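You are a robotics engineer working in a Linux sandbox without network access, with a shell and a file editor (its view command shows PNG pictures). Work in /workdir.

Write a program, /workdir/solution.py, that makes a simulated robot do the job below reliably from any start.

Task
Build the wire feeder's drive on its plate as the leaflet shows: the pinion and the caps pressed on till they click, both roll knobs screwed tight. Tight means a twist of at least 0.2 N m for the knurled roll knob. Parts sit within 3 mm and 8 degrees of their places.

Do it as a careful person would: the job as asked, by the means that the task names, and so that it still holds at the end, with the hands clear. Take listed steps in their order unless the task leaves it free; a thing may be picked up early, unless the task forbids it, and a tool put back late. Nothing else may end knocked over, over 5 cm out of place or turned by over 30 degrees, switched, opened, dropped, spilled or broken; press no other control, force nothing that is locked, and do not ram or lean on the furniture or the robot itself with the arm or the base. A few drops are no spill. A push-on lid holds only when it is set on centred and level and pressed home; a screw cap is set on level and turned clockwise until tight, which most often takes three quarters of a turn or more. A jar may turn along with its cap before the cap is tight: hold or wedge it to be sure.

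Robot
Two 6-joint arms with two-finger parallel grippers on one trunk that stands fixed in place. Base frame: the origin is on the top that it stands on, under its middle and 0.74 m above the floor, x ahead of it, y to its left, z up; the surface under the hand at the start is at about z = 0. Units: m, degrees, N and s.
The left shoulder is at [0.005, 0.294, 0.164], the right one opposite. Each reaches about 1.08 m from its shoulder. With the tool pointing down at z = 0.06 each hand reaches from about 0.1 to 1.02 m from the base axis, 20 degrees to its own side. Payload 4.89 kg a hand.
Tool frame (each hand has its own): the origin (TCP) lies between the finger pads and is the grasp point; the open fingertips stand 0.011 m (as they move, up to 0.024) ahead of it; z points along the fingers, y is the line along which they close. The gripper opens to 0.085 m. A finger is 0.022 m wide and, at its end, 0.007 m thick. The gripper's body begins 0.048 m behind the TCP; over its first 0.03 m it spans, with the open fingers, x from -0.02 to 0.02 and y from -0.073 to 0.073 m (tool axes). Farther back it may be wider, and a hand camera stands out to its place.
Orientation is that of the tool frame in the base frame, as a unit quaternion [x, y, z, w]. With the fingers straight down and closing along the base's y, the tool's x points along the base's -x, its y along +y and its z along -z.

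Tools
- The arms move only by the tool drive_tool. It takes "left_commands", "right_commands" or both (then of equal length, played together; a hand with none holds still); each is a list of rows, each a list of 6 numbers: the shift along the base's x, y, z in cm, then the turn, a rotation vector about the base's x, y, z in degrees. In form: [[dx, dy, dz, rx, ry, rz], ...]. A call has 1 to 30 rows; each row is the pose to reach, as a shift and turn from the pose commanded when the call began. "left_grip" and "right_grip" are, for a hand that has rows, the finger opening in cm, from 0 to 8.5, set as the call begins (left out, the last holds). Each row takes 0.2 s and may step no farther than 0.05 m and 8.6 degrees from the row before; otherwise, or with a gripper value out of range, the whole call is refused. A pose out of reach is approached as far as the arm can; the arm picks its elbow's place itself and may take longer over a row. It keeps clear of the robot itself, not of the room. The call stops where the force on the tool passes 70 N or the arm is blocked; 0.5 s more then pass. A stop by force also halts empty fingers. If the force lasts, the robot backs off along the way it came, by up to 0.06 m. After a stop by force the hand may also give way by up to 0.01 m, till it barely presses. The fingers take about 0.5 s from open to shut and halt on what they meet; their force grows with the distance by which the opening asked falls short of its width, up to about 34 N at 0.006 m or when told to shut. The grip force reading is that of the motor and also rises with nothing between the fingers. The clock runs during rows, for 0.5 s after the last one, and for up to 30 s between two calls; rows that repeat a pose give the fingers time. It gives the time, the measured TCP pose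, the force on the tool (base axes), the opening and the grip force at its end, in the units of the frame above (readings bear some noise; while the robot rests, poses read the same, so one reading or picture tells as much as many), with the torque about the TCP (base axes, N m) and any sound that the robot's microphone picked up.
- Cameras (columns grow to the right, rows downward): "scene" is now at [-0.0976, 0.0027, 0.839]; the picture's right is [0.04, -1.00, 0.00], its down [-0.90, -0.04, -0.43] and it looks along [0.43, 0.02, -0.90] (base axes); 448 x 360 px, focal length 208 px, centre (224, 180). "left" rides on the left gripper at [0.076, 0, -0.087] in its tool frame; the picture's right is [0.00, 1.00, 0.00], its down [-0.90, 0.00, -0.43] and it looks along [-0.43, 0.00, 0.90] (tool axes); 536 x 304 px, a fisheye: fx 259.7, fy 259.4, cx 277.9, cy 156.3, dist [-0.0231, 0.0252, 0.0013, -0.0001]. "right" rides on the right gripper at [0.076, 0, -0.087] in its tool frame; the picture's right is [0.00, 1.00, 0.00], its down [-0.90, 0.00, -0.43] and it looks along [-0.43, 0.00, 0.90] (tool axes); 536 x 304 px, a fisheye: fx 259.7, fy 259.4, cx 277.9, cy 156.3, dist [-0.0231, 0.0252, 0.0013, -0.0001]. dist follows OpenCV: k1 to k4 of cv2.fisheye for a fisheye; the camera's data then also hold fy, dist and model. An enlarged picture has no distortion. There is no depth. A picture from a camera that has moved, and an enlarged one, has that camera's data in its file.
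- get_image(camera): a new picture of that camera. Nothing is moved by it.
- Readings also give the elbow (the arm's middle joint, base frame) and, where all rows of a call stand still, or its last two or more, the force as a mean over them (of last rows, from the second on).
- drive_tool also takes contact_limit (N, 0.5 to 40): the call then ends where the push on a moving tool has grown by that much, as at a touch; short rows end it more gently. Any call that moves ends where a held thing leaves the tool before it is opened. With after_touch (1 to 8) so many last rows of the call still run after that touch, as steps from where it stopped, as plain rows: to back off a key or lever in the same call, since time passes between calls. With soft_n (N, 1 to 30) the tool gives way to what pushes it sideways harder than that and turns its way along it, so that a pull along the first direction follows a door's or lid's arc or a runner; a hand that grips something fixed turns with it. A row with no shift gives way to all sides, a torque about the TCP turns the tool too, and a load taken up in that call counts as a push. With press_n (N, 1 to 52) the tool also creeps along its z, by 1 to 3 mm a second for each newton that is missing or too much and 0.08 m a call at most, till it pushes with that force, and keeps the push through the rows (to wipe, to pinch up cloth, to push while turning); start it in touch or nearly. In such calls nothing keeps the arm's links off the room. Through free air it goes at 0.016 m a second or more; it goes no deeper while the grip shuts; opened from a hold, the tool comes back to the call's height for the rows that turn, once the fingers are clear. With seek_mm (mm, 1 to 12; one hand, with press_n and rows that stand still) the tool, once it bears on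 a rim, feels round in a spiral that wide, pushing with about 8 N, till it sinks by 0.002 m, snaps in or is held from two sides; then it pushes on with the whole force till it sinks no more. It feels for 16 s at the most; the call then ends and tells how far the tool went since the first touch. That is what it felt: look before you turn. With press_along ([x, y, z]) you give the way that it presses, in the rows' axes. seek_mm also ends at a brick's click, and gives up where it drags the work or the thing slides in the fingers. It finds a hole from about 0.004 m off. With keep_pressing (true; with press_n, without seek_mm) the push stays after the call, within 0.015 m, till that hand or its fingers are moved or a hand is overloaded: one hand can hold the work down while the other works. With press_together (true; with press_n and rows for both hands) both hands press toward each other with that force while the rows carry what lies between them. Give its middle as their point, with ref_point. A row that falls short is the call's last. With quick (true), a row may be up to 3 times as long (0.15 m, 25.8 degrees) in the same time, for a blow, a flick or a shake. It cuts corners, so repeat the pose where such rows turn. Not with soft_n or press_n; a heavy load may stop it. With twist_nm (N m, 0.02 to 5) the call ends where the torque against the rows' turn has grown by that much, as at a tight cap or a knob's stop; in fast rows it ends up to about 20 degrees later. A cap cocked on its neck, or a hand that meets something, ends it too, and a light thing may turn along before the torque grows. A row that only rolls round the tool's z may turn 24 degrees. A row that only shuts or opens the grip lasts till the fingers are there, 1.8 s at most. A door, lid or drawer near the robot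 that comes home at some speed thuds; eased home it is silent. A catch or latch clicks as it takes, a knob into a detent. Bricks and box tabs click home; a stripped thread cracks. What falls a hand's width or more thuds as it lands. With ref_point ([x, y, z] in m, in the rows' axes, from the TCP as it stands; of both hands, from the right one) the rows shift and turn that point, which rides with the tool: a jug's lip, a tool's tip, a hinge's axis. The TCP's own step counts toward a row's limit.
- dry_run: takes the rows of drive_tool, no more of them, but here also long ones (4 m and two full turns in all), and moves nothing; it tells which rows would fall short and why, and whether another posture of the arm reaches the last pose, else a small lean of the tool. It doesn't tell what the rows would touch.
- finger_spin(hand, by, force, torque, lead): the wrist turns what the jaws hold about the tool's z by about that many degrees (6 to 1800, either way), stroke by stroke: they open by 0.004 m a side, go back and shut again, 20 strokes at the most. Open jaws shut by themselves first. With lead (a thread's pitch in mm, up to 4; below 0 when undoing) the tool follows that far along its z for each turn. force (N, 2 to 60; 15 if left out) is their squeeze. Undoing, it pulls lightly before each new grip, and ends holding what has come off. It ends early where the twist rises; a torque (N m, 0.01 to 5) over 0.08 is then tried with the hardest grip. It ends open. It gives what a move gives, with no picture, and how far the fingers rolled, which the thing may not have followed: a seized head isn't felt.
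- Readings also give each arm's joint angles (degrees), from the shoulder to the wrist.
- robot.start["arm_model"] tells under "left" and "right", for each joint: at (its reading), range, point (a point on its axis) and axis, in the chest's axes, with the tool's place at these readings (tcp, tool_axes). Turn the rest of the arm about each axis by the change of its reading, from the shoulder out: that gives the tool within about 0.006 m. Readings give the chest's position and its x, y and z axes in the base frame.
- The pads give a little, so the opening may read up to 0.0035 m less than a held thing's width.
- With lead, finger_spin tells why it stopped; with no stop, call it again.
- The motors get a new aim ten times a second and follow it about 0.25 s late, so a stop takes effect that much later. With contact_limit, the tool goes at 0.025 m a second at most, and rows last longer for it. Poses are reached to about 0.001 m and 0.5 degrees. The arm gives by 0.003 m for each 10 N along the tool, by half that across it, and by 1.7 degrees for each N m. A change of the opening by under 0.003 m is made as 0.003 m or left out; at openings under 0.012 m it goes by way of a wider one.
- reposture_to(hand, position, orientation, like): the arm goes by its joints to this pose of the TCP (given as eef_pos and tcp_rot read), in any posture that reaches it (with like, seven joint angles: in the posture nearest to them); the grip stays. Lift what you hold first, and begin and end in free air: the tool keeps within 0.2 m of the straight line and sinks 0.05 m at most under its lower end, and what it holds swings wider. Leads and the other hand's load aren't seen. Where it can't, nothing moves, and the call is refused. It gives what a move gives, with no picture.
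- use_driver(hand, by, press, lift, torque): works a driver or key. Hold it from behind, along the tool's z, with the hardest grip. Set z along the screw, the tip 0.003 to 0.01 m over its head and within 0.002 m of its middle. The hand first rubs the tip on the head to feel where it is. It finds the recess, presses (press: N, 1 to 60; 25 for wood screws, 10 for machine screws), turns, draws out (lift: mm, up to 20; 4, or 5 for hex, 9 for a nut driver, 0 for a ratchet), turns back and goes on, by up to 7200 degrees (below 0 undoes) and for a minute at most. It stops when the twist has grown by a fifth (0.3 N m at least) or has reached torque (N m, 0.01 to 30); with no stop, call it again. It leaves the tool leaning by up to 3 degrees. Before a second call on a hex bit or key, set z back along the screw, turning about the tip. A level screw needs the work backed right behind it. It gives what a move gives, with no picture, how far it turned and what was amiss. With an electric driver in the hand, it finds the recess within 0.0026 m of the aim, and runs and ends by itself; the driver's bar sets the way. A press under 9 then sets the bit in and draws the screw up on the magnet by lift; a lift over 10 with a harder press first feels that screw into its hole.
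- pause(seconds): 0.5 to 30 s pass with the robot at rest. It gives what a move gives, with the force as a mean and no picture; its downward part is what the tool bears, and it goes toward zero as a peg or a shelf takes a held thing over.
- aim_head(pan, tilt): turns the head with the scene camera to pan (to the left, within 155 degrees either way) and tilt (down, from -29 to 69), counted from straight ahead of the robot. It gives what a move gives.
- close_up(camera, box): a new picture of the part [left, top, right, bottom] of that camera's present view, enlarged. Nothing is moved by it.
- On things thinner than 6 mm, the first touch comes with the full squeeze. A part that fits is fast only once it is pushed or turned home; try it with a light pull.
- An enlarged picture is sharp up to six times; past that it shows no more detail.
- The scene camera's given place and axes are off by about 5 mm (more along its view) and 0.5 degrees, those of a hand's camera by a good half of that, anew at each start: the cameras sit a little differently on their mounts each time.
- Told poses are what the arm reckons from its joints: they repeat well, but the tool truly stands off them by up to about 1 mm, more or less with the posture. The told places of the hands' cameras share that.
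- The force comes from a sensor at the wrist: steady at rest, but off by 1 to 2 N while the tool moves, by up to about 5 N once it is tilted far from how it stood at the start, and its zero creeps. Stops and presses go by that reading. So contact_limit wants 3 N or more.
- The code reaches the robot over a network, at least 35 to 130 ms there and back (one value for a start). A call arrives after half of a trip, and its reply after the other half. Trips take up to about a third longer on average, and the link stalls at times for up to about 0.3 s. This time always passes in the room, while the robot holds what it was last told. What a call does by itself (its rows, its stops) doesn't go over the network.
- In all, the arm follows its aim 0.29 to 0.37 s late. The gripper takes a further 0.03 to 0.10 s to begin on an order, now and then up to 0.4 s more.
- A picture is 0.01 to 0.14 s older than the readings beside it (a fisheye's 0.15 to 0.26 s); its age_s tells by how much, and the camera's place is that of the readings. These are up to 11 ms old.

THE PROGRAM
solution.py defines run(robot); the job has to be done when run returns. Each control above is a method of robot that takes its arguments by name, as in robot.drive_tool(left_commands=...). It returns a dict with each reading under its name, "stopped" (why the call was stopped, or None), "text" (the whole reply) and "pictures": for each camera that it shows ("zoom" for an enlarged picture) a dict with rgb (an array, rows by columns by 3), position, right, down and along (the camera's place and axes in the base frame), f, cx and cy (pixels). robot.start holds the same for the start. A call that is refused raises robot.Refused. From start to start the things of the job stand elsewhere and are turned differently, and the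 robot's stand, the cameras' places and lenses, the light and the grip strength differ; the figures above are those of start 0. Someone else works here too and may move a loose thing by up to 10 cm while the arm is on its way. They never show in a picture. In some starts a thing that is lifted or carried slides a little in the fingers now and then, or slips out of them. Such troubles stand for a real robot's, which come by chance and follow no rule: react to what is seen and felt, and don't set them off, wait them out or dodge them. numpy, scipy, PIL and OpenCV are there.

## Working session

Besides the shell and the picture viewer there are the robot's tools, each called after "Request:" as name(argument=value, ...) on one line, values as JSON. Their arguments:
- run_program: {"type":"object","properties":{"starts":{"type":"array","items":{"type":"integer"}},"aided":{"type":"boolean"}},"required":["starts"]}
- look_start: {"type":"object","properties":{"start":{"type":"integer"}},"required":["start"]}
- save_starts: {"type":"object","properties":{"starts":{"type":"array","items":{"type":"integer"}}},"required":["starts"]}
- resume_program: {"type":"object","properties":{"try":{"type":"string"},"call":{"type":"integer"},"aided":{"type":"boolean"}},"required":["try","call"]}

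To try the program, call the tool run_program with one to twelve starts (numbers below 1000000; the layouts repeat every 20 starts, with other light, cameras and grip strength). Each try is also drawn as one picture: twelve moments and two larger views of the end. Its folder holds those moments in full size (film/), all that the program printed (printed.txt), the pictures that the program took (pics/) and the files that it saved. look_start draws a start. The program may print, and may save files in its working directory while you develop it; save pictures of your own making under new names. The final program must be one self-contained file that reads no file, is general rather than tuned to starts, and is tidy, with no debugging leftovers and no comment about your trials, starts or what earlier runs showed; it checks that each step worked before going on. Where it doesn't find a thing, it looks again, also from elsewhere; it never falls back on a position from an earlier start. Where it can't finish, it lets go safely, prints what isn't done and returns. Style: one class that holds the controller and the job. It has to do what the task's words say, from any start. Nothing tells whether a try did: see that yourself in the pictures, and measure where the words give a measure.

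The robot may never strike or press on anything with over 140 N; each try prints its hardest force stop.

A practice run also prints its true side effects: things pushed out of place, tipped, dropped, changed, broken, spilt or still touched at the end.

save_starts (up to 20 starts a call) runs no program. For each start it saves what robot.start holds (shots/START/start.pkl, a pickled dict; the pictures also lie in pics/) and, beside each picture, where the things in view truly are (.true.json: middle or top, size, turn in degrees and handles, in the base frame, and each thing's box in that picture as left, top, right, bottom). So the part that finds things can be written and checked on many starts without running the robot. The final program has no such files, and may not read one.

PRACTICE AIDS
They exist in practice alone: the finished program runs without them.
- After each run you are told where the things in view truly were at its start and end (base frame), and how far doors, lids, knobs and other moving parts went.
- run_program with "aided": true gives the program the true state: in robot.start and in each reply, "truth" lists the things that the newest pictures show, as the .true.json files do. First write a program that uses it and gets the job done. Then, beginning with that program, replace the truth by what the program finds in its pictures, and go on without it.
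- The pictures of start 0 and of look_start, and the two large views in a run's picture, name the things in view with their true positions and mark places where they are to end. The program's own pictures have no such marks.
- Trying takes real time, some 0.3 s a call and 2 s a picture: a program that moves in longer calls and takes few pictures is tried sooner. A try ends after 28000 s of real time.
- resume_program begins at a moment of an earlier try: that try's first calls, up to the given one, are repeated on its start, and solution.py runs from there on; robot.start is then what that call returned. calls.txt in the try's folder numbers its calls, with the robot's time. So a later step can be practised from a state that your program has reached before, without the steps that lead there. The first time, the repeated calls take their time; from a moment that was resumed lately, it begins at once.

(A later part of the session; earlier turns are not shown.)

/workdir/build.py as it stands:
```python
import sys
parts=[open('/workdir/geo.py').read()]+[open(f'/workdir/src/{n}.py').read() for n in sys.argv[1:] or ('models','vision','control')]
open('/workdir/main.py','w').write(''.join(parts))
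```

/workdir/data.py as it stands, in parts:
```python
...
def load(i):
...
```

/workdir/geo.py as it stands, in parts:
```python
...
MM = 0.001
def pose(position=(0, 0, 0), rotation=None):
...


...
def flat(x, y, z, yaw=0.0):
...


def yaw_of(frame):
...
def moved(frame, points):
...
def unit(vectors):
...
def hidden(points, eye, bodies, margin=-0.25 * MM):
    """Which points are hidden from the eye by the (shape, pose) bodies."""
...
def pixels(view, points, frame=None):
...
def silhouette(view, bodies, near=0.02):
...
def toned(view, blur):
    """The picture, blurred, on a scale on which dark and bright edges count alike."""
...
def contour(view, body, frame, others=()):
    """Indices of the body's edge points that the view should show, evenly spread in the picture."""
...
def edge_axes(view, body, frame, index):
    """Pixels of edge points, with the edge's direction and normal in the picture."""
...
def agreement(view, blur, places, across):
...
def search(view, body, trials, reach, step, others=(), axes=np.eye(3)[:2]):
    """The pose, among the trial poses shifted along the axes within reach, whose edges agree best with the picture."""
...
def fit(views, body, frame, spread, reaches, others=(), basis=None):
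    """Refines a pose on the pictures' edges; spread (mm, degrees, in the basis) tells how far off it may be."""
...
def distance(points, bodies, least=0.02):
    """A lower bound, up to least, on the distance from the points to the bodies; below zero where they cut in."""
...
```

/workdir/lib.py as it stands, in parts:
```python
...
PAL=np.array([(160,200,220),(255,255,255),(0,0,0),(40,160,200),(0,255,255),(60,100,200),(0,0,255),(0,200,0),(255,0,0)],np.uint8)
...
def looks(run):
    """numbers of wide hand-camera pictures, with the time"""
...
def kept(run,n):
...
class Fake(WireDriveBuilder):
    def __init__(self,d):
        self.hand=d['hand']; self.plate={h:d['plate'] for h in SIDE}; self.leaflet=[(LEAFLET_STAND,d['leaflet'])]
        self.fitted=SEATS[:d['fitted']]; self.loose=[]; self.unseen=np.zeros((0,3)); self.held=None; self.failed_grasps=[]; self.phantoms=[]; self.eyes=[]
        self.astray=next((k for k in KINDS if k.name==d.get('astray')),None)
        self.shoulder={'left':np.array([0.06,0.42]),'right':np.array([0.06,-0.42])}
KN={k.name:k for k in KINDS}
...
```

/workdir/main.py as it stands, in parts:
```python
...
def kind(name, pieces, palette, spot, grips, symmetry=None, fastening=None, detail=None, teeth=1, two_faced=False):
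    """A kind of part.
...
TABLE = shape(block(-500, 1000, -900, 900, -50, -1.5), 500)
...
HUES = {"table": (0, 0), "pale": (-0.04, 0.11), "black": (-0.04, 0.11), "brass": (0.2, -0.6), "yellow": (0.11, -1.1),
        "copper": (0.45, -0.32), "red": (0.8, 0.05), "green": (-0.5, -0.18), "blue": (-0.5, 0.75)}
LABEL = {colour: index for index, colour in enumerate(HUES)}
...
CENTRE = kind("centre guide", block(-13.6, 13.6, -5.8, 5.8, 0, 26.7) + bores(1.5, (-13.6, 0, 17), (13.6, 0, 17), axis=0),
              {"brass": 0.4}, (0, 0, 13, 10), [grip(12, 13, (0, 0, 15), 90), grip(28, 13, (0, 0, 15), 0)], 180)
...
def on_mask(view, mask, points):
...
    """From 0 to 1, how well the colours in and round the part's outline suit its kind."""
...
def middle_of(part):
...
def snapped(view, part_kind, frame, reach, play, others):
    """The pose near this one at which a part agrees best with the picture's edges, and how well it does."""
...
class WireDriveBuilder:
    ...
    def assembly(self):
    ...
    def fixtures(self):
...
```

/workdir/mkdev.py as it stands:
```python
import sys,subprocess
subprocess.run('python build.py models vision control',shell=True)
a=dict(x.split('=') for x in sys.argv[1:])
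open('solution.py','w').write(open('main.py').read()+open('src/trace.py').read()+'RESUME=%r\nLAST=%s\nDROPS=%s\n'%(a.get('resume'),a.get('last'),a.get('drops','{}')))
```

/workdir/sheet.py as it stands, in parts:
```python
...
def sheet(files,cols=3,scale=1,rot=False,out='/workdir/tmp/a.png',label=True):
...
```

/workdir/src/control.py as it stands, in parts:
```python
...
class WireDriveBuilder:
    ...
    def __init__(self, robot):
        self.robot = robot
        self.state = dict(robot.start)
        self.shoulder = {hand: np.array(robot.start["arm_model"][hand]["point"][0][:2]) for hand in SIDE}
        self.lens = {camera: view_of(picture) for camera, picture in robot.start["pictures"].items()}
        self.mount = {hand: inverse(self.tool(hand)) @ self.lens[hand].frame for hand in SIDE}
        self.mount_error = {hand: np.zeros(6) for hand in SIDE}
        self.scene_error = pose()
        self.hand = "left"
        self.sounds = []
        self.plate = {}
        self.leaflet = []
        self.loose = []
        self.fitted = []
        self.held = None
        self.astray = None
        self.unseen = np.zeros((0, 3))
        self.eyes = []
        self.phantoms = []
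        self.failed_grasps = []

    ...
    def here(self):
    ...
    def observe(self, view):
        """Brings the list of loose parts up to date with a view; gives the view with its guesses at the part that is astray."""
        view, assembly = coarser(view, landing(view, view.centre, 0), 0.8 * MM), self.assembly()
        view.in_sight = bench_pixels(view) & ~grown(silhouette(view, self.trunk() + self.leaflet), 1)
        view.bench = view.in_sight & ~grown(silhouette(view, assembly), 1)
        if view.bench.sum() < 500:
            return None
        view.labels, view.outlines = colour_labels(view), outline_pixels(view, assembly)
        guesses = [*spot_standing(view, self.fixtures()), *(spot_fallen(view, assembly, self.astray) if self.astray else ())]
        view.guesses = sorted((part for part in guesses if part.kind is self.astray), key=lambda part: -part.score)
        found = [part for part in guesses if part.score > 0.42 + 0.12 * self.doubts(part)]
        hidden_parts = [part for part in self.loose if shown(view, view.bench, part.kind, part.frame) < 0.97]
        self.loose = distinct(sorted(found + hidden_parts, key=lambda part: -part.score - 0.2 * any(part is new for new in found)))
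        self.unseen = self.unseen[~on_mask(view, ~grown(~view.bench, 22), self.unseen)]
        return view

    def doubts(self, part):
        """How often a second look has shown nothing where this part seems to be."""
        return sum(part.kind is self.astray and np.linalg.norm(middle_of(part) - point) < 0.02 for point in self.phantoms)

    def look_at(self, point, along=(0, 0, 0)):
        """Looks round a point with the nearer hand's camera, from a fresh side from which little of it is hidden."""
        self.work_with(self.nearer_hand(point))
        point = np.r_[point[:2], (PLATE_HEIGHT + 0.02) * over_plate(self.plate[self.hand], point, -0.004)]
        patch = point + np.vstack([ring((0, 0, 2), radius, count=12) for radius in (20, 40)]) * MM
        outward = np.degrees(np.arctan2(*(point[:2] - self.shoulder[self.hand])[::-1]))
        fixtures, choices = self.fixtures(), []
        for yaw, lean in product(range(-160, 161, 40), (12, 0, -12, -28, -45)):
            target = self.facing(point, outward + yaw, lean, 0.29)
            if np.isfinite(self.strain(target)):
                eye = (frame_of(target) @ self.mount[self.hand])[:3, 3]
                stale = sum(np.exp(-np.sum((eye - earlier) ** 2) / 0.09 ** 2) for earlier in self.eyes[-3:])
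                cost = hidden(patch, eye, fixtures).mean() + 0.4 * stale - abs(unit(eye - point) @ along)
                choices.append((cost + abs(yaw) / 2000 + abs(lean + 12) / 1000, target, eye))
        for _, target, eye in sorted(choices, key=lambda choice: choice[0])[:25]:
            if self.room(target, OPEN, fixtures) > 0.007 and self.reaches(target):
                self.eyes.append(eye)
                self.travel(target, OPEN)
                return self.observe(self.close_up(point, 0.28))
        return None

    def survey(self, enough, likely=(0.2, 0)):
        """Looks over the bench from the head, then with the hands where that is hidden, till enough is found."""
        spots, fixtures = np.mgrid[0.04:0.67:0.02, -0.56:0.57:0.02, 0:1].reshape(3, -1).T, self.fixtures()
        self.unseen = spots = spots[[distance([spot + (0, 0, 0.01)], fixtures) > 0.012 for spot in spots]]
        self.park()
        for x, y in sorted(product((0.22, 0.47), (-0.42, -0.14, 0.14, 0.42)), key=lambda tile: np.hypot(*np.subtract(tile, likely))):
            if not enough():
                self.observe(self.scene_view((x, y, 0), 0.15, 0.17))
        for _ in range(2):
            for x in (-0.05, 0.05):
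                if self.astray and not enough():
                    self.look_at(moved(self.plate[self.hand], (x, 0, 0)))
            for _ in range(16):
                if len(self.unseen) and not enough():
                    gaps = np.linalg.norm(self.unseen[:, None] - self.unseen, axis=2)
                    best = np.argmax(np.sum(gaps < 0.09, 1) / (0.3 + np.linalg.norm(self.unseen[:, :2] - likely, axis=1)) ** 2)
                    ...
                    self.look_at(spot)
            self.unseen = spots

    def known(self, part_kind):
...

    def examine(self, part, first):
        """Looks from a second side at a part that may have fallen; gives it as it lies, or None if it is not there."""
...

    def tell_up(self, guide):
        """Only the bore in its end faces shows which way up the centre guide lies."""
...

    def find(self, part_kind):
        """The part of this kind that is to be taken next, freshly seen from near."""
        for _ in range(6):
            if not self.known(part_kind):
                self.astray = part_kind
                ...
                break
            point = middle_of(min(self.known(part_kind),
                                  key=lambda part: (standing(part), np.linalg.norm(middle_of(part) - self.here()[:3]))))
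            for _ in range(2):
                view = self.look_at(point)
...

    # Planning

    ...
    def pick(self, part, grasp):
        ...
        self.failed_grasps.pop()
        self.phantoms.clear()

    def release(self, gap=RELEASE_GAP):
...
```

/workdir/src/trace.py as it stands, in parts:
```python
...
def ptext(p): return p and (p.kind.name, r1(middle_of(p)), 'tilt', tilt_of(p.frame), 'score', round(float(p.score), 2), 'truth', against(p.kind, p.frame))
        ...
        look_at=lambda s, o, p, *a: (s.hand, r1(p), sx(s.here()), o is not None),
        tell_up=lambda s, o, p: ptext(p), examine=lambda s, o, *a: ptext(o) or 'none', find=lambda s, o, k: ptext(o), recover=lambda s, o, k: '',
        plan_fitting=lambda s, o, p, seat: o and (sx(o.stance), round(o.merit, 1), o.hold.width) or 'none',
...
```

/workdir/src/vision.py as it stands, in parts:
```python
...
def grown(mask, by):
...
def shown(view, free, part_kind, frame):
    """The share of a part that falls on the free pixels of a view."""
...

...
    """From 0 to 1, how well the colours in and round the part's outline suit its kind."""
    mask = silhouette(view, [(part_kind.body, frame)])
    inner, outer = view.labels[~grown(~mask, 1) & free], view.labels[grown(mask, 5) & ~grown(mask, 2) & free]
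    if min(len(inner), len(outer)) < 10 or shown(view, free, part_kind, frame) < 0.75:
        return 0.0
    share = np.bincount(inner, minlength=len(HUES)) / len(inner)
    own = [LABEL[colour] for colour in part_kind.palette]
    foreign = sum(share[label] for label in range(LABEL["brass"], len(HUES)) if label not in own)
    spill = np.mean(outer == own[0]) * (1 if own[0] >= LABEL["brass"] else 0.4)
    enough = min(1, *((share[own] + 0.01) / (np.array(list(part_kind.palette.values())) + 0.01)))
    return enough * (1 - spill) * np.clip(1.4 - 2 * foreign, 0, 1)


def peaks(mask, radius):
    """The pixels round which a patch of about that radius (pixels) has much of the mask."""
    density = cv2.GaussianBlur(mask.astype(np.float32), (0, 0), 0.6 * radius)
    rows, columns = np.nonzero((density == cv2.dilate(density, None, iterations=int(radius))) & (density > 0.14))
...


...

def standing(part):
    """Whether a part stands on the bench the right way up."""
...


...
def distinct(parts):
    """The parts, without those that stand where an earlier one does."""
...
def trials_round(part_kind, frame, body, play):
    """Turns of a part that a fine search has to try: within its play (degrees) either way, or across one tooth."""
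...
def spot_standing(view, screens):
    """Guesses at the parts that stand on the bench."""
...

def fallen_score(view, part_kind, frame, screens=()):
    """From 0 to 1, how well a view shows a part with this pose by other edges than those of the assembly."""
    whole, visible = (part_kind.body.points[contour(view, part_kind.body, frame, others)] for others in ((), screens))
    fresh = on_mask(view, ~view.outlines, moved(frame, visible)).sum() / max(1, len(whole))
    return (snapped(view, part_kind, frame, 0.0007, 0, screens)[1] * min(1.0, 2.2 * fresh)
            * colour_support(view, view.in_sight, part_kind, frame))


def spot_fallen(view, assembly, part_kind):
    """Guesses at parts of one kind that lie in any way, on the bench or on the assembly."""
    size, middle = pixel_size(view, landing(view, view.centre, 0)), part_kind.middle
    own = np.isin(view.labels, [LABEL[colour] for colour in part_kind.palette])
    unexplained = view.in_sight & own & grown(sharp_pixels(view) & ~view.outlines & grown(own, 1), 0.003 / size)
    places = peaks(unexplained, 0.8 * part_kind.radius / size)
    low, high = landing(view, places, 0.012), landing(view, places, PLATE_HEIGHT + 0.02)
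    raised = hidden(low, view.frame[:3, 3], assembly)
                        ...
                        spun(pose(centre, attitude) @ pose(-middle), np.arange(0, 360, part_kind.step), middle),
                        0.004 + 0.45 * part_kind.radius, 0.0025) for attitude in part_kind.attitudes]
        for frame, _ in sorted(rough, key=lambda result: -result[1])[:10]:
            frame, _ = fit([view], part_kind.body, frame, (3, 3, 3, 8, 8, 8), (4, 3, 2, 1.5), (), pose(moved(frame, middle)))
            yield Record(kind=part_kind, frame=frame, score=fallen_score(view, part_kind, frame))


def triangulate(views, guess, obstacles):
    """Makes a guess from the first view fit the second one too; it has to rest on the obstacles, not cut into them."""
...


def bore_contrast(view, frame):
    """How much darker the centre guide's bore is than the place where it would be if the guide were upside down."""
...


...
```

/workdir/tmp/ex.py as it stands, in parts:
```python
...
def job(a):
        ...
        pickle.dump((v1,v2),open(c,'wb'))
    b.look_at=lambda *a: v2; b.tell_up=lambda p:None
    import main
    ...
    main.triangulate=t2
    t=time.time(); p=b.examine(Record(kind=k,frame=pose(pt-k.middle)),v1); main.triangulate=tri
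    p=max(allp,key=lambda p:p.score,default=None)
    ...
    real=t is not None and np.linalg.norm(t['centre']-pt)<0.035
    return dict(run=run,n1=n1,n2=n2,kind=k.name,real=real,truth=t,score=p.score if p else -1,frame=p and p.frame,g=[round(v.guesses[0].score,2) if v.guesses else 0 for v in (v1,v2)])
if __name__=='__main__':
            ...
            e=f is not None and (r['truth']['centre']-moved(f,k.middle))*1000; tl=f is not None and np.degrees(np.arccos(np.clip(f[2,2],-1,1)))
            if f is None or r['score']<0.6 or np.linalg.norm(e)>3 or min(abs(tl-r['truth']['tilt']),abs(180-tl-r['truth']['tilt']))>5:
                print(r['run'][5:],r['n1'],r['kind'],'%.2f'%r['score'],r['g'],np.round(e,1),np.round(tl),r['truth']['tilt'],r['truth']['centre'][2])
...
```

```bash
cd /workdir && rm -f tmp/a.png; python - <<'E' 2>&1 | sed 's/np.float..//g'
from lib import *
R=pickle.load(open('tmp/ex.pkl','rb')); ims=[]
for r in R:
    if (r['run'][5:],r['n1']) in (('019_start1',41),('019_start14',57),('019_start4',23),('019_start15',46)):
        k=KN[r['kind']]; vs=pickle.load(open('tmp/exc/%s_%d.pkl'%(r['run'][5:],r['n2']),'rb')); d=kept(r['run'],r['n2'])[1]; ob=Fake(d).fixtures()+[(TABLE,pose())]
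        f=r['frame'] if r['n1']!=57 else pose(np.array(r['truth']['centre'])-k.middle)
        for v in vs:
            whole,vis=(k.body.points[contour(v,k.body,f,o)] for o in ((),ob))
            print(r['n1'],round(snapped(v,k,f,.0007,0,ob)[1],2),round(on_mask(v,~v.outlines,moved(f,vis)).sum()/len(whole),2),round(colour_support(v,v.in_sight,k,f),2),[(round(g.score,2),(middle_of(g)*1000).round().tolist(),round(np.degrees(np.arccos(g.frame[2,2])))) for g in v.guesses[:3]], np.round(moved(f,k.middle)*1000))
            c=pixels(v,moved(f,k.middle)).astype(int); L=PAL[v.labels].copy(); L[v.outlines]=(255,0,255)
            ims+=[cv2.resize(x[c[1]-60:c[1]+60,c[0]-60:c[0]+60],(240,240),interpolation=0) for x in (v.rgb[...,::-1],L)]
sheet(ims,4)
E
```

```text
41 0.51 0.82 0.6 [((0.58), [256.0, 297.0, 5.0], 0), ((0.55), [259.0, 289.0, 13.0], 3), ((0.52), [260.0, 289.0, 12.0], 16)] [363.  50.  73.]
41 0.58 0.82 0.74 [((0.46), [343.0, 31.0, 86.0], 72), ((0.37), [291.0, 7.0, 86.0], 74), ((0.36), [334.0, 53.0, 86.0], 72)] [363.  50.  73.]
57 0.5 0.68 0.64 [((0.44), [361.0, 103.0, 12.0], 69), ((0.41), [270.0, 112.0, 86.0], 87), ((0.39), [346.0, 33.0, 86.0], 89)] [274.  75.  71.]
57 0.57 0.61 0.72 [((0.57), [255.0, 312.0, 5.0], 0), ((0.54), [256.0, 304.0, 12.0], 2), ((0.5), [262.0, 306.0, 11.0], 17)] [274.  75.  71.]
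46 0.84 0.37 0.66 [((0.56), [231.0, -16.0, 86.0], 93), ((0.39), [226.0, -40.0, 86.0], 77), ((0.38), [242.0, -92.0, 12.0], 72)] [228.  20.  69.]
46 0.65 0.63 0.4 [((0.87), [240.0, 72.0, 12.0], 98), ((0.76), [239.0, 72.0, 12.0], 76), ((0.4), [280.0, 42.0, 87.0], 14)] [228.  20.  69.]
23 0.63 0.54 0.63 [((0.89), [334.0, 176.0, 5.0], 0), ((0.88), [336.0, 169.0, 11.0], 2), ((0.74), [336.0, 168.0, 11.0], 18)] [344.  -0.  71.]
23 0.59 0.64 0.78 [((0.87), [332.0, 171.0, 11.0], 2), ((0.85), [334.0, 176.0, 5.0], 0), ((0.84), [331.0, 170.0, 11.0], 16)] [344.  -0.  71.]
```

View /workdir/tmp/a.png

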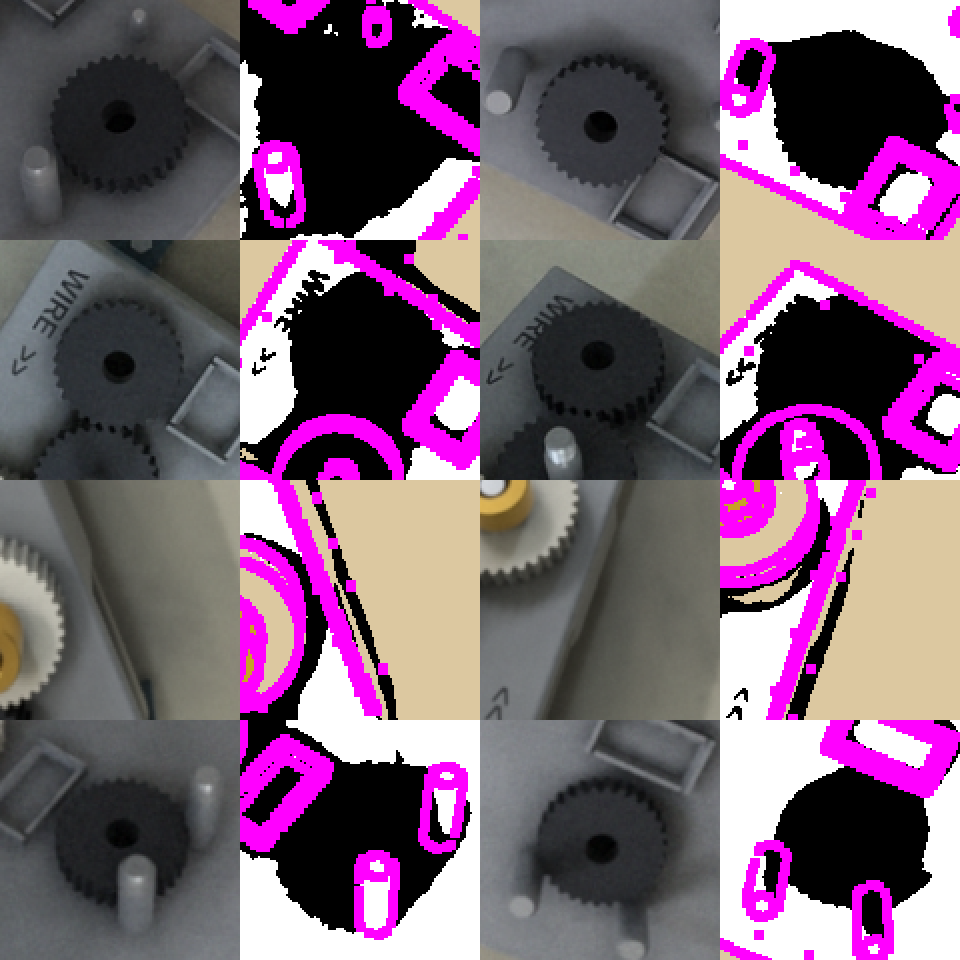

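```bash
cd /workdir && python - <<'E'
def sub(path, old, new):
    s=open(path).read(); assert s.count(old)==1,(path,old,s.count(old)); open(path,'w').write(s.replace(old,new))
V='src/vision.py'
s=open(V).read(); a=s.index('def colour_support'); b=s.index('def peaks')
s=s[:a]+'''def colour_support(view, free, part_kind, frame):
    """From 0 to 1, how well the colours in and round the part's outline suit its kind."""
    mask = silhouette(view, [(part_kind.body, frame)])
    inner, outer = ~grown(~mask, 1) & free, grown(mask, 5) & ~grown(mask, 2) & free
    if min(inner.sum(), outer.sum()) < 10 or shown(view, free, part_kind, frame) < 0.75:
        return 0.0
    share = np.bincount(view.labels[inner], minlength=len(HUES)) / inner.sum()
    own = [LABEL[colour] for colour in part_kind.palette]
    foreign = sum(share[label] for label in range(LABEL["brass"], len(HUES)) if label not in own)
    spill = view.labels[outer] == own[0]
    if own[0] < LABEL["brass"]:
        spill = 0.6 * spill * (np.abs(toned(view, 1.0)[outer, 1] - np.median(toned(view, 1.0)[inner, 1])) < 0.15)
    enough = min(1, *((share[own] + 0.01) / (np.array(list(part_kind.palette.values())) + 0.01)))
    return enough ** 1.5 * (1 - spill.mean()) * np.clip(1.4 - 2 * foreign, 0, 1)


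'''+s[b:]
open(V,'w').write(s)
E
rm tmp/exc/*; python build.py; time python tmp/ex.py '019_*' 2>&1 | sed 's/np.float..//g'; python - <<'E' | sed 's/np.float..//g'
from lib import *
R=pickle.load(open('tmp/ex.pkl','rb'))
for r in R:
    if (r['run'][5:],r['n1']) in (('019_start1',41),('019_start14',57),('019_start4',23),('019_start15',46)):
        k=KN[r['kind']]; vs=pickle.load(open('tmp/exc/%s_%d.pkl'%(r['run'][5:],r['n2']),'rb'))
        for v in vs:
            print(r['n1'],[(round(g.score,2),(middle_of(g)*1000).round().tolist(),round(np.degrees(np.arccos(g.frame[2,2])))) for g in v.guesses if middle_of(g)[2]>0.05][:4], r['truth']['centre'])
E
```

```text
false [(0.22, '019_start15', 28), (0.22, '019_start15', 121), (0.29, '019_start15', 47)] 42
019_start1 41 roll gear 0.46 [(0.58), (0.47)] [ 0.5 -0.5  0.6] 7.0 8 0.074
019_start14 44 roll gear 0.59 [(0.61), (0.67)] [-0.   1.2  0. ] 0.0 0 0.005
019_start14 57 roll gear 0.27 [(0.44), (0.59)] [ -7.2   8.9 -15.6] 74.0 0 0.071
019_start15 75 outlet guide 0.66 [(0.58), (0.66)] [ 1.4 -0.9 -0.2] 105.0 90 0.008
019_start4 23 roll gear 0.54 [(0.89), (0.87)] [ 0.7  0.  -0.2] 1.0 0 0.071
019_start4 66 centre guide 0.71 [(0.79), (0.73)] [-3.  -0.5  1.9] 165.0 0 0.014
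56 real
41 [((0.4), [362.0, 31.0, 86.0], 90), ((0.35), [315.0, 33.0, 86.0], 69), ((0.31), [326.0, 29.0, 86.0], 58), ((0.28), [320.0, 65.0, 86.0], 89)] [0.363, 0.05, 0.074]
41 [((0.47), [343.0, 31.0, 86.0], 72), ((0.41), [291.0, 7.0, 86.0], 74), ((0.41), [334.0, 53.0, 86.0], 72), ((0.38), [353.0, 51.0, 86.0], 2)] [0.363, 0.05, 0.074]
57 [((0.44), [270.0, 112.0, 86.0], 87), ((0.4), [270.0, 110.0, 86.0], 69), ((0.31), [346.0, 33.0, 86.0], 89), ((0.29), [356.0, -12.0, 86.0], 90)] [0.274, 0.075, 0.071]
57 [((0.59), [281.0, 66.0, 87.0], 8), ((0.54), [282.0, 66.0, 86.0], 34), ((0.5), [282.0, 65.0, 87.0], 2), ((0.44), [282.0, 65.0, 86.0], 51)] [0.274, 0.075, 0.071]
46 [((0.56), [231.0, -16.0, 86.0], 93), ((0.32), [226.0, -40.0, 86.0], 77), ((0.31), [224.0, 8.0, 86.0], 78), ((0.18), [244.0, -13.0, 86.0], 55)] [0.051, -0.051, 0.005]
46 [((0.43), [280.0, 42.0, 87.0], 14), ((0.42), [263.0, 51.0, 86.0], 71), ((0.4), [281.0, 43.0, 86.0], 32), ((0.37), [287.0, -35.0, 86.0], 90)] [0.051, -0.051, 0.005]
23 [((0.59), [349.0, -6.0, 86.0], 36), ((0.59), [349.0, -6.0, 87.0], 36), ((0.54), [350.0, -8.0, 85.0], 1), ((0.54), [350.0, -8.0, 85.0], 1)] [0.345, 0.0, 0.071]
23 [((0.63), [336.0, -3.0, 86.0], 4), ((0.61), [337.0, -3.0, 86.0], 10), ((0.52), [339.0, -1.0, 85.0], 40), ((0.5), [339.0, -2.0, 86.0], 45)] [0.345, 0.0, 0.071]
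real	6m21.112s
user	12m14.330s
sys	0m5.166s
```

```bash
cd /workdir && python - <<'E'
V='src/vision.py'
s=open(V).read(); a=s.index('def fallen_score'); b=s.index('def spot_fallen')
s=s[:a]+'''def fallen_score(view, part_kind, frame, screens=()):
    """From 0 to 1, how well a view shows a part with this pose by other edges than those of the assembly."""
    support, best = colour_support(view, view.in_sight, part_kind, frame), 0.0
    for body in part_kind.looks if support > 0.1 else ():
        for trial in trials_round(part_kind, frame, body, 0):
            whole = contour(view, body, trial)
            points = moved(trial, body.points[whole])
            fresh = whole[on_mask(view, ~view.outlines, points) & ~hidden(points, view.frame[:3, 3], screens, 0.0)]
            if len(fresh) > 12:
                places, _, across = edge_axes(view, body, trial, fresh)
                best = max(best, agreement(view, 1.0, places[None], across).sum() / max(len(fresh), 0.5 * len(whole)))
    return best * support


'''+s[b:]
open(V,'w').write(s)
E
python build.py; python - <<'E' | sed 's/np.float..//g'
from lib import *
R=pickle.load(open('tmp/ex.pkl','rb'))
for r in R:
    if (r['run'][5:],r['n1']) in (('019_start1',41),('019_start14',57),('019_start4',23),('019_start15',46)):
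        k=KN[r['kind']]; vs=pickle.load(open('tmp/exc/%s_%d.pkl'%(r['run'][5:],r['n2']),'rb')); d=kept(r['run'],r['n2'])[1]; ob=Fake(d).fixtures()+[(TABLE,pose())]
        for v in vs:
            print(r['n1'],[(round(g.score,2),round(fallen_score(v,k,g.frame),2),round(np.degrees(np.arccos(g.frame[2,2])))) for g in v.guesses if middle_of(g)[2]>0.05][:7])
        if r['n1']==57:
            for g in vs[1].guesses[:12]:
                if middle_of(g)[2]>0.05:
                    g.kind=k; ray=unit(middle_of(g)-vs[1].frame[:3,3]); f,s=search(vs[0],k.body,[g.frame],0.035,0.0015,ob,ray[None])
                    p=triangulate(vs[::-1],g,ob); print('  ',(moved(f,k.middle)*1000).round(),round(s,2),(middle_of(p)*1000).round(),round(np.degrees(np.arccos(p.frame[2,2]))),round(p.score,2),round(distance(moved(p.frame,k.body.points),ob)*1000,1),round(distance(moved(p.frame,k.core),ob)*1000,1))
E
```

```text
41 [((0.4), (0.21), 90), ((0.35), (0.21), 69), ((0.31), (0.18), 58), ((0.28), (0.21), 89), ((0.26), (0.19), 19), ((0.26), (0.18), 17), ((0.26), (0.14), 4)]
41 [((0.47), (0.44), 72), ((0.41), (0.27), 74), ((0.41), (0.4), 72), ((0.38), (0.33), 2), ((0.34), (0.3), 36), ((0.33), (0.18), 55), ((0.32), (0.34), 86)]
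57 [((0.44), (0.39), 87), ((0.4), (0.35), 69), ((0.31), (0.24), 89), ((0.29), (0.11), 90), ((0.26), (0.19), 0), ((0.25), (0.09), 91), ((0.2), (0.19), 36)]
57 [((0.59), (0.56), 8), ((0.54), (0.44), 34), ((0.5), (0.43), 2), ((0.44), (0.31), 51), ((0.38), (0.26), 73), ((0.31), (0.29), 71), ((0.28), (0.22), 88)]
   [273.  75.  68.] 0.56 [273.  75.  68.] 1 0.0 -4.0 -1.9
   [274.  76.  65.] 0.4 [273.  77.  67.] 33 0.0 -5.0 -4.9
   [274.  75.  66.] 0.54 [273.  75.  68.] 1 0.0 -4.2 -2.0
   [272.  77.  61.] 0.32 [272.  78.  63.] 52 0.0 -13.0 -5.5
   [282.  67.  86.] 0.19 [281.  66.  87.] 74 0.19 -1.1 3.2
46 [((0.56), (0.56), 93), ((0.32), (0.22), 77), ((0.31), (0.21), 78), ((0.18), (0.19), 55), ((0.17), (0.07), 58), ((0.15), (0.12), 91), ((0.12), (0.09), 39)]
46 [((0.43), (0.38), 14), ((0.42), (0.39), 71), ((0.4), (0.38), 32), ((0.37), (0.29), 90), ((0.32), (0.19), 56), ((0.31), (0.3), 0), ((0.25), (0.19), 88)]
23 [((0.59), (0.65), 36), ((0.59), (0.65), 36), ((0.54), (0.64), 1), ((0.54), (0.63), 1), ((0.54), (0.6), 14), ((0.54), (0.62), 23), ((0.51), (0.57), 51)]
23 [((0.63), (0.66), 4), ((0.61), (0.64), 10), ((0.52), (0.58), 40), ((0.5), (0.54), 45), ((0.43), (0.38), 85), ((0.41), (0.45), 66), ((0.12), (0.01), 88)]
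```

```bash
cd /workdir && python - <<'E'
def sub(path, old, new):
    s=open(path).read(); assert s.count(old)==1,(path,old,s.count(old)); open(path,'w').write(s.replace(old,new))
V='src/vision.py'; C='src/control.py'
s=open(V).read(); a=s.index('def triangulate'); b=s.index('def bore_contrast')
s=s[:a]+'''def cuts_in(part_kind, frame, obstacles):
    return (distance(moved(frame, part_kind.body.points), obstacles) < -2.5 * MM
            or distance(moved(frame, part_kind.core), obstacles) < -0.5 * MM)


def triangulate(views, guess, obstacles):
    """Makes a guess from the first view fit the second one too; it has to rest on the obstacles, not cut into them."""
    part_kind, ray = guess.kind, unit(middle_of(guess) - views[0].frame[:3, 3])
    frame = refined(views, part_kind, search(views[1], part_kind.body, [guess.frame], 0.035, 0.0015, obstacles, ray[None])[0])
    sunk, *ways = (pose((0, 0, lift * MM)) @ frame for lift in (-9, 0, 2, 4))
    ways = [way for way in ways if not cuts_in(part_kind, way, obstacles)]
    if not (ways and cuts_in(part_kind, sunk, obstacles)):
        return Record(kind=part_kind, frame=frame, score=0.0)
    return Record(kind=part_kind, frame=ways[0], score=np.mean([fallen_score(view, part_kind, frame, obstacles) for view in views]))


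'''+s[b:]
open(V,'w').write(s)
sub(V,"def spot_fallen(",'''def refined(views, part_kind, frame):
    """A rough pose, free to tilt, after fitting first the part's plain shape and then its teeth to the views."""
    views = [view.source for view in views]
    for body, reaches in ((part_kind.body, (4, 3, 2)), (part_kind.looks[-1], (1.5, 1.2, 0.8))):
        if body is not part_kind.body:
            frame, _ = search(views[0], body, trials_round(part_kind, frame, body, 0), 0.0014, 0.0007)
        frame, _ = fit(views, body, frame, (3, 3, 3, 8, 8, 8), reaches, (), pose(moved(frame, part_kind.middle)))
    return frame


def spot_fallen(''')
sub(V,"""            frame, _ = fit([view], part_kind.body, frame, (3, 3, 3, 8, 8, 8), (4, 3, 2, 1.5), (), pose(moved(frame, middle)))
            yield Record(kind=part_kind, frame=frame, score=fallen_score(view, part_kind, frame))
""","""            if colour_support(view, view.in_sight, part_kind, frame) > 0.1:
                frame = refined([view], part_kind, frame)
                yield Record(kind=part_kind, frame=frame, score=fallen_score(view, part_kind, frame))
""")
sub(C,"""        for _ in range(6):
            if not self.known(part_kind):""","""        for _ in range(12):
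            if not self.known(part_kind):""")
sub(C,"""            point = middle_of(min(self.known(part_kind),
                                  key=lambda part: (standing(part), np.linalg.norm(middle_of(part) - self.here()[:3]))))
""","""            point = middle_of(min(self.known(part_kind), key=lambda part: np.linalg.norm(middle_of(part) - self.here()[:3])
                                  if standing(part) else -part.score))
""")
sub('tmp/ex.py',"g=[round(v.guesses[0].score,2) if v.guesses else 0 for v in (v1,v2)]","g=[round(max([g.score for g in v.guesses if np.linalg.norm(np.cross(middle_of(g)-(t['centre'] if real else pt),unit(middle_of(g)-v.frame[:3,3])))<0.008],default=0),2) for v in (v1,v2)]")
sub('tmp/ex.py',"r['score']<0.6 or","r['score']<0.6 or min(r['g'])<0.5 or")
sub('tmp/ex.py',"    for r in R:\n","    print('false single',sorted(max(r['g']) for r in R if not r['real']))\n    for r in R:\n")
E
rm tmp/exc/*; python build.py; time python tmp/ex.py '019_*' 2>&1 | sed 's/np.float..//g; s/[()]//g'
```

```text
false [0.27, '019_start14', 50] 42
false single [0, 0, 0, 0, 0, 0, 0, 0, 0, 0, 0, 0, 0, 0, 0, 0.02, 0.04, 0.08, 0.09, 0.21, 0.22, 0.23, 0.23, 0.26, 0.3, 0.34, 0.34, 0.36, 0.36, 0.36, 0.37, 0.42, 0.43, 0.45, 0.47, 0.48, 0.51, 0.51, 0.51, 0.52, 0.62, 0.67]
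019_start1 41 roll gear 0.47 [0, 0.39] [ 0.4 -0.5  0.6] 7.0 8 0.074
019_start14 57 roll gear 0.43 [0, 0.57] [0.3 1.1 0.2] 1.0 0 0.071
019_start4 23 roll gear 0.56 [0.68, 0.63] [ 0.7  0.1 -0.2] 1.0 0 0.071
019_start4 66 centre guide 0.71 [0.8, 0.73] [-2.7 -0.7  1.6] 14.0 0 0.014
56 real
real	5m55.110s
user	11m24.351s
sys	0m5.141s
```

```bash
cd /workdir && python - <<'E'
def sub(path, old, new):
    s=open(path).read(); assert s.count(old)==1,(path,old,s.count(old)); open(path,'w').write(s.replace(old,new))
V='src/vision.py'; C='src/control.py'
sub(V,"0.004 + 0.45 * part_kind.radius, 0.0025)","0.004 + min(0.02, 0.75 * part_kind.radius), 0.0025)")
sub(C,"""        guesses = [*spot_standing(view, self.fixtures()), *(spot_fallen(view, assembly, self.astray) if self.astray else ())]
        view.guesses = sorted((part for part in guesses if part.kind is self.astray), key=lambda part: -part.score)
        found = [part for part in guesses if part.score > 0.42 + 0.12 * self.doubts(part)]
""","""        upright = list(spot_standing(view, self.fixtures()))
        fallen = list(spot_fallen(view, assembly, self.astray)) if self.astray else []
        view.guesses = sorted((part for part in upright + fallen if part.kind is self.astray), key=lambda part: -part.score)
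        for part in view.guesses:
            part.score -= 0.12 * sum(close_to(part, point, 0.02) for point in self.phantoms)
        found = [part for part in upright if part.score > 0.42] + [part for part in fallen if part.score > 0.55]
        self.hints += [part for part in view.guesses if part.score > 0.3]
""")
s=open(C).read(); a=s.index('    def doubts'); b=s.index('    def look_at'); s=s[:a]+s[b:]
a=s.index('    def examine'); b=s.index('    def tell_up')
s=s[:a]+'''    def examine(self, point):
        """Looks from two sides for the part that is astray; gives it as it lies, or None if it is not near the point."""
        views, obstacles = [self.look_at(point), self.look_at(point)], self.fixtures() + [(TABLE, pose())]
        poses = [triangulate(pair, guess, obstacles) for pair in ([views, views[::-1]] if all(views) else [])
                 for guess in [guess for guess in pair[0].guesses if close_to(guess, point, 0.035)][:6]]
        part = max((found for found in poses if found.score > 0.35), key=lambda found: found.score, default=None)
        if part and part.kind is CENTRE:
            self.tell_up(part)
        self.loose = [other for other in self.loose if not (other.kind is self.astray and close_to(other, point, 0.035))]
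        self.hints = [hint for hint in self.hints if not close_to(hint, point, 0.035)]
        if part is None:
            self.phantoms.append(point)
        else:
            part.frame = flat(*part.frame[:2, 3], 0, yaw_of(part.frame)) if standing(part) else part.frame
            self.loose = distinct([part] + self.loose)
        return part

'''+s[b:]
a=s.index('    def find(self'); b=s.index('    # Planning')
s=s[:a]+'''    def confirm(self, part_kind, point):
        """Looks for a standing part where it was last seen; gives it, or None if it is not there any more."""
        for _ in range(2):
            view = self.look_at(point)
            part = min(self.known(part_kind), key=lambda part: np.linalg.norm(middle_of(part) - point), default=None)
            if view and part and close_to(part, point, 0.12):
                return part
        return None

    def find(self, part_kind):
        """The part of this kind that is to be taken next, freshly seen from near."""
        for _ in range(10):
            if not self.known(part_kind):
                self.astray = part_kind
                self.survey(lambda: self.known(part_kind))
            if not self.known(part_kind):
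                break
            point = middle_of(min(self.known(part_kind), key=lambda part: np.linalg.norm(middle_of(part) - self.here()[:3])
                                  if standing(part) else -part.score))
            if part := self.examine(point) if self.astray else self.confirm(part_kind, point):
                return part
        raise LookupError(f"no {part_kind.name} is to be seen")

'''+s[b:]
open(C,'w').write(s)
sub(C,"""            for _ in range(16):
""","""            for _ in range(4):
                if self.hints and not enough():
                    self.examine(middle_of(max(self.hints, key=lambda hint: hint.score)))
            for _ in range(16):
""")
sub(C,"        self.phantoms = []\n","        self.hints = []\n        self.phantoms = []\n")
sub(C,"        self.phantoms.clear()\n","        self.hints, self.phantoms = [], []\n")
sub(V,"def standing(part):",'''def close_to(part, point, within):
    return np.linalg.norm(middle_of(part) - point) < within


def standing(part):''')
sub('lib.py',"self.phantoms=[];","self.phantoms=[]; self.hints=[];")
sub('tmp/ex.py',"b.look_at=lambda *a: v2;","vv=[v2,v1]; b.look_at=lambda *a: vv.pop();")
sub('tmp/ex.py',"b.examine(Record(kind=k,frame=pose(pt-k.middle)),v1)","b.examine(pt)")
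sub('src/trace.py',"examine=lambda s, o, *a: ptext(o) or 'none'","examine=lambda s, o, *a: ptext(o) or 'none', confirm=lambda s, o, *a: None if o else 'none'")
E
python mkdev.py last=6 "drops={n:(0.05,0.9) for n in range(20)}"
```

```text
(no output)
```

Request:
run_program(starts=[1,14,6,9], aided=true)

```text
start 1: the program ran to its end; ended at 1325 s after 656 calls; force stops 0; side effects: none; picture: runs/021_start1/film.png
truly, at the start (base frame, m): centre wire guide middle [0.273, -0.168, 0.014], turned -107.0 degrees; inlet wire guide middle [0.217, 0.223, 0.013], turned -60.0 degrees; outlet wire guide middle [0.142, -0.219, 0.013], turned -123.0 degrees; roll gear middle [0.42, 0.121, 0.005], turned -68.0 degrees; grooved feed roll middle [0.333, 0.238, 0.007], turned -88.0 degrees; plain pressure roll middle [0.315, 0.317, 0.007], turned -95.0 degrees; left pressure arm middle [0.425, 0.212, 0.017], turned -112.0 degrees; spring tensioner middle [0.363, 0.425, 0.012], turned -54.0 degrees; roll gear middle [0.345, -0.16, 0.005], turned -100.0 degrees; grooved feed roll middle [0.354, -0.257, 0.007], turned -89.0 degrees; plain pressure roll middle [0.359, -0.336, 0.007], turned -127.0 degrees; right pressure arm middle [0.435, -0.239, 0.017], turned -84.0 degrees; spring tensioner middle [0.466, -0.395, 0.012], turned -121.0 degrees; motor pinion middle [0.328, 0.145, 0.011], turned -59.0 degrees; knurled roll knob middle [0.256, 0.297, 0.009], turned -65.0 degrees; axle cap middle [0.419, 0.297, 0.007], turned -95.0 degrees
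truly, at the end (base frame, m): centre wire guide middle [0.31, 0.0, 0.08], turned 90.0 degrees; inlet wire guide middle [0.31, 0.072, 0.079], turned -90.0 degrees; outlet wire guide middle [0.31, -0.072, 0.079], turned 90.0 degrees; roll gear middle [0.29, -0.038, 0.071], turned 115.0 degrees; grooved feed roll middle [0.334, 0.238, 0.007], turned -88.0 degrees; plain pressure roll middle [0.315, 0.317, 0.007], turned -95.0 degrees; left pressure arm middle [0.425, 0.212, 0.017], turned -112.0 degrees; spring tensioner middle [0.363, 0.425, 0.012], turned -54.0 degrees; roll gear middle [0.496, 0.358, 0.005], turned -99.0 degrees; grooved feed roll middle [0.354, -0.257, 0.007], turned -89.0 degrees; plain pressure roll middle [0.359, -0.336, 0.007], turned -127.0 degrees; right pressure arm middle [0.435, -0.239, 0.017], turned -84.0 degrees; spring tensioner middle [0.466, -0.395, 0.012], turned -121.0 degrees; motor pinion middle [0.268, 0.0, 0.077], turned -81.0 degrees; knurled roll knob middle [0.256, 0.297, 0.009], turned -65.0 degrees; axle cap middle [0.419, 0.297, 0.007], turned -95.0 degrees
motor pinion: it slipped out of the fingers
left roll gear: it slipped out of the fingers
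left roll gear: it slipped out of the fingers
left roll gear: it does not go on to its place
left roll gear: it does not go on to its place
left roll gear: it does not go on to its place
gave up left roll gear
right roll gear: it slipped out of the fingers
right roll gear: it slipped out of the fingers
outlet guide: it slipped out of the fingers
centre guide: it slipped out of the fingers
centre guide: something is in the fingers' way
inlet guide: it slipped out of the fingers
Stopped: practice limit
Not done: left pressure arm, right pressure arm, left spring tensioner, right spring tensioner, left feed roll, right feed roll, left pressure roll, right pressure roll, left roll knob, right roll knob, left axle cap, right axle cap, left pivot cap, right pivot cap

start 14: the program ran to its end; ended at 1142 s after 610 calls; force stops 0; side effects: none; picture: runs/021_start14/film.png
truly, at the start (base frame, m): centre wire guide middle [0.337, -0.151, 0.014], turned -69.0 degrees; inlet wire guide middle [0.153, 0.166, 0.013], turned -115.0 degrees; outlet wire guide middle [0.173, -0.169, 0.013], turned -63.0 degrees; roll gear middle [0.348, 0.134, 0.005], turned -92.0 degrees; grooved feed roll middle [0.356, 0.251, 0.007], turned -79.0 degrees; plain pressure roll middle [0.34, 0.314, 0.007], turned -83.0 degrees; left pressure arm middle [0.446, 0.208, 0.017], turned -109.0 degrees; spring tensioner middle [0.483, 0.392, 0.012], turned -98.0 degrees; roll gear middle [0.217, -0.052, 0.005], turned -106.0 degrees; grooved feed roll middle [0.322, -0.27, 0.007], turned -85.0 degrees; plain pressure roll middle [0.319, -0.34, 0.007], turned -87.0 degrees; right pressure arm middle [0.414, -0.232, 0.017], turned -85.0 degrees; spring tensioner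 middle [0.392, -0.384, 0.012], turned -109.0 degrees; motor pinion middle [0.181, 0.093, 0.011], turned -87.0 degrees; knurled roll knob middle [0.257, 0.313, 0.009], turned -77.0 degrees; axle cap middle [0.423, 0.314, 0.007], turned -110.0 degrees
truly, at the end (base frame, m): centre wire guide middle [0.31, 0.0, 0.08], turned -90.0 degrees; inlet wire guide middle [0.31, 0.073, 0.079], turned -90.0 degrees; outlet wire guide middle [0.31, -0.072, 0.079], turned 90.0 degrees; roll gear middle [0.29, -0.038, 0.071], turned -156.0 degrees; grooved feed roll middle [0.356, 0.251, 0.007], turned -79.0 degrees; plain pressure roll middle [0.34, 0.314, 0.007], turned -83.0 degrees; left pressure arm middle [0.446, 0.208, 0.017], turned -109.0 degrees; spring tensioner middle [0.483, 0.392, 0.012], turned -98.0 degrees; roll gear middle [0.29, 0.038, 0.071], turned -82.0 degrees; grooved feed roll middle [0.322, -0.27, 0.007], turned -85.0 degrees; plain pressure roll middle [0.319, -0.34, 0.007], turned -87.0 degrees; right pressure arm middle [0.414, -0.232, 0.017], turned -85.0 degrees; spring tensioner middle [0.392, -0.384, 0.012], turned -109.0 degrees; motor pinion middle [0.268, 0.0, 0.077], turned -85.0 degrees; knurled roll knob middle [0.257, 0.313, 0.009], turned -77.0 degrees; axle cap middle [0.423, 0.314, 0.007], turned -110.0 degrees
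motor pinion: it slipped out of the fingers
left roll gear: it slipped out of the fingers
right roll gear: it slipped out of the fingers
outlet guide: it slipped out of the fingers
outlet guide: it is no longer where it was seen
centre guide: it slipped out of the fingers
centre guide: it slipped out of the fingers
centre guide: it slipped out of the fingers
inlet guide: it slipped out of the fingers
Stopped: practice limit
Not done: left pressure arm, right pressure arm, left spring tensioner, right spring tensioner, left feed roll, right feed roll, left pressure roll, right pressure roll, left roll knob, right roll knob, left axle cap, right axle cap, left pivot cap, right pivot cap

start 6: the program ran to its end; ended at 1032 s after 509 calls; force stops 0; side effects: none; picture: runs/021_start6/film.png
truly, at the start (base frame, m): centre wire guide middle [0.166, -0.113, 0.014], turned -69.0 degrees; inlet wire guide middle [0.238, 0.224, 0.013], turned -77.0 degrees; outlet wire guide middle [0.22, -0.287, 0.013], turned -76.0 degrees; roll gear middle [0.362, 0.181, 0.005], turned -94.0 degrees; grooved feed roll middle [0.318, 0.26, 0.007], turned -72.0 degrees; plain pressure roll middle [0.324, 0.34, 0.007], turned -61.0 degrees; left pressure arm middle [0.458, 0.159, 0.017], turned -97.0 degrees; spring tensioner middle [0.389, 0.419, 0.012], turned -109.0 degrees; roll gear middle [0.332, -0.186, 0.005], turned -67.0 degrees; grooved feed roll middle [0.321, -0.253, 0.007], turned -99.0 degrees; plain pressure roll middle [0.323, -0.322, 0.007], turned -99.0 degrees; right pressure arm middle [0.411, -0.204, 0.017], turned -107.0 degrees; spring tensioner middle [0.335, -0.389, 0.012], turned -96.0 degrees; motor pinion middle [0.185,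 0.156, 0.011], turned -69.0 degrees; knurled roll knob middle [0.189, 0.341, 0.009], turned -86.0 degrees; axle cap middle [0.548, 0.208, 0.007], turned -81.0 degrees
truly, at the end (base frame, m): centre wire guide middle [0.31, 0.0, 0.08], turned 90.0 degrees; inlet wire guide middle [0.31, 0.072, 0.079], turned -90.0 degrees; outlet wire guide middle [0.31, -0.072, 0.079], turned 90.0 degrees; roll gear middle [0.29, 0.038, 0.071], turned -163.0 degrees; grooved feed roll middle [0.318, 0.26, 0.007], turned -72.0 degrees; plain pressure roll middle [0.324, 0.34, 0.007], turned -61.0 degrees; left pressure arm middle [0.458, 0.159, 0.017], turned -97.0 degrees; spring tensioner middle [0.389, 0.419, 0.012], turned -109.0 degrees; roll gear middle [0.29, -0.038, 0.071], turned 152.0 degrees; grooved feed roll middle [0.321, -0.253, 0.007], turned -99.0 degrees; plain pressure roll middle [0.323, -0.322, 0.007], turned -99.0 degrees; right pressure arm middle [0.411, -0.204, 0.017], turned -107.0 degrees; spring tensioner middle [0.335, -0.389, 0.012], turned -96.0 degrees; motor pinion middle [0.268, 0.0, 0.077], turned -62.0 degrees; axle cap middle [0.548, 0.208, 0.007], turned -81.0 degrees; pivot cap middle [0.328, 0.447, 0.007], turned -103.0 degrees
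motor pinion: it slipped out of the fingers
left roll gear: it slipped out of the fingers
right roll gear: it slipped out of the fingers
outlet guide: it slipped out of the fingers
centre guide: it slipped out of the fingers
inlet guide: it slipped out of the fingers
Stopped: practice limit
Not done: left pressure arm, right pressure arm, left spring tensioner, right spring tensioner, left feed roll, right feed roll, left pressure roll, right pressure roll, left roll knob, right roll knob, left axle cap, right axle cap, left pivot cap, right pivot cap

start 9: the program ran to its end; ended at 1229 s after 643 calls; force stops 0; side effects: none; picture: runs/021_start9/film.png
truly, at the start (base frame, m): centre wire guide middle [0.218, -0.203, 0.014], turned -54.0 degrees; inlet wire guide middle [0.307, 0.232, 0.013], turned -60.0 degrees; outlet wire guide middle [0.336, -0.179, 0.013], turned -102.0 degrees; roll gear middle [0.452, 0.07, 0.005], turned -109.0 degrees; grooved feed roll middle [0.359, 0.241, 0.007], turned -94.0 degrees; plain pressure roll middle [0.353, 0.312, 0.007], turned -99.0 degrees; left pressure arm middle [0.45, 0.23, 0.017], turned -113.0 degrees; spring tensioner middle [0.499, 0.316, 0.012], turned -113.0 degrees; roll gear middle [0.474, -0.076, 0.005], turned -111.0 degrees; grooved feed roll middle [0.33, -0.253, 0.007], turned -125.0 degrees; plain pressure roll middle [0.332, -0.324, 0.007], turned -99.0 degrees; right pressure arm middle [0.444, -0.159, 0.017], turned -88.0 degrees; spring tensioner middle [0.474, -0.299, 0.012], turned -76.0 degrees; motor pinion middle [0.171, 0.155, 0.011], turned -99.0 degrees; knurled roll knob middle [0.244, 0.337, 0.009], turned -127.0 degrees; axle cap middle [0.299, 0.332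, 0.007], turned -81.0 degrees
truly, at the end (base frame, m): centre wire guide middle [0.31, 0.0, 0.08], turned 90.0 degrees; inlet wire guide middle [0.31, 0.072, 0.079], turned -90.0 degrees; outlet wire guide middle [0.31, -0.073, 0.079], turned 90.0 degrees; roll gear middle [0.29, -0.038, 0.071], turned 174.0 degrees; grooved feed roll middle [0.359, 0.241, 0.007], turned -94.0 degrees; plain pressure roll middle [0.353, 0.312, 0.007], turned -99.0 degrees; left pressure arm middle [0.45, 0.23, 0.017], turned -113.0 degrees; spring tensioner middle [0.499, 0.316, 0.012], turned -113.0 degrees; roll gear middle [0.29, 0.038, 0.071], turned -62.0 degrees; grooved feed roll middle [0.33, -0.253, 0.007], turned -125.0 degrees; plain pressure roll middle [0.332, -0.324, 0.007], turned -99.0 degrees; right pressure arm middle [0.444, -0.159, 0.017], turned -88.0 degrees; spring tensioner middle [0.474, -0.299, 0.012], turned -76.0 degrees; motor pinion middle [0.268, 0.0, 0.077], turned -106.0 degrees; knurled roll knob middle [0.244, 0.337, 0.009], turned -127.0 degrees; axle cap middle [0.299, 0.332, 0.007], turned -81.0 degrees
motor pinion: it slipped out of the fingers
left roll gear: it slipped out of the fingers
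right roll gear: it slipped out of the fingers
outlet guide: it slipped out of the fingers
centre guide: it slipped out of the fingers
centre guide: it slipped out of the fingers
centre guide: it slipped out of the fingers
inlet guide: it slipped out of the fingers
Stopped: practice limit
Not done: left pressure arm, right pressure arm, left spring tensioner, right spring tensioner, left feed roll, right feed roll, left pressure roll, right pressure roll, left roll knob, right roll knob, left axle cap, right axle cap, left pivot cap, right pivot cap
```

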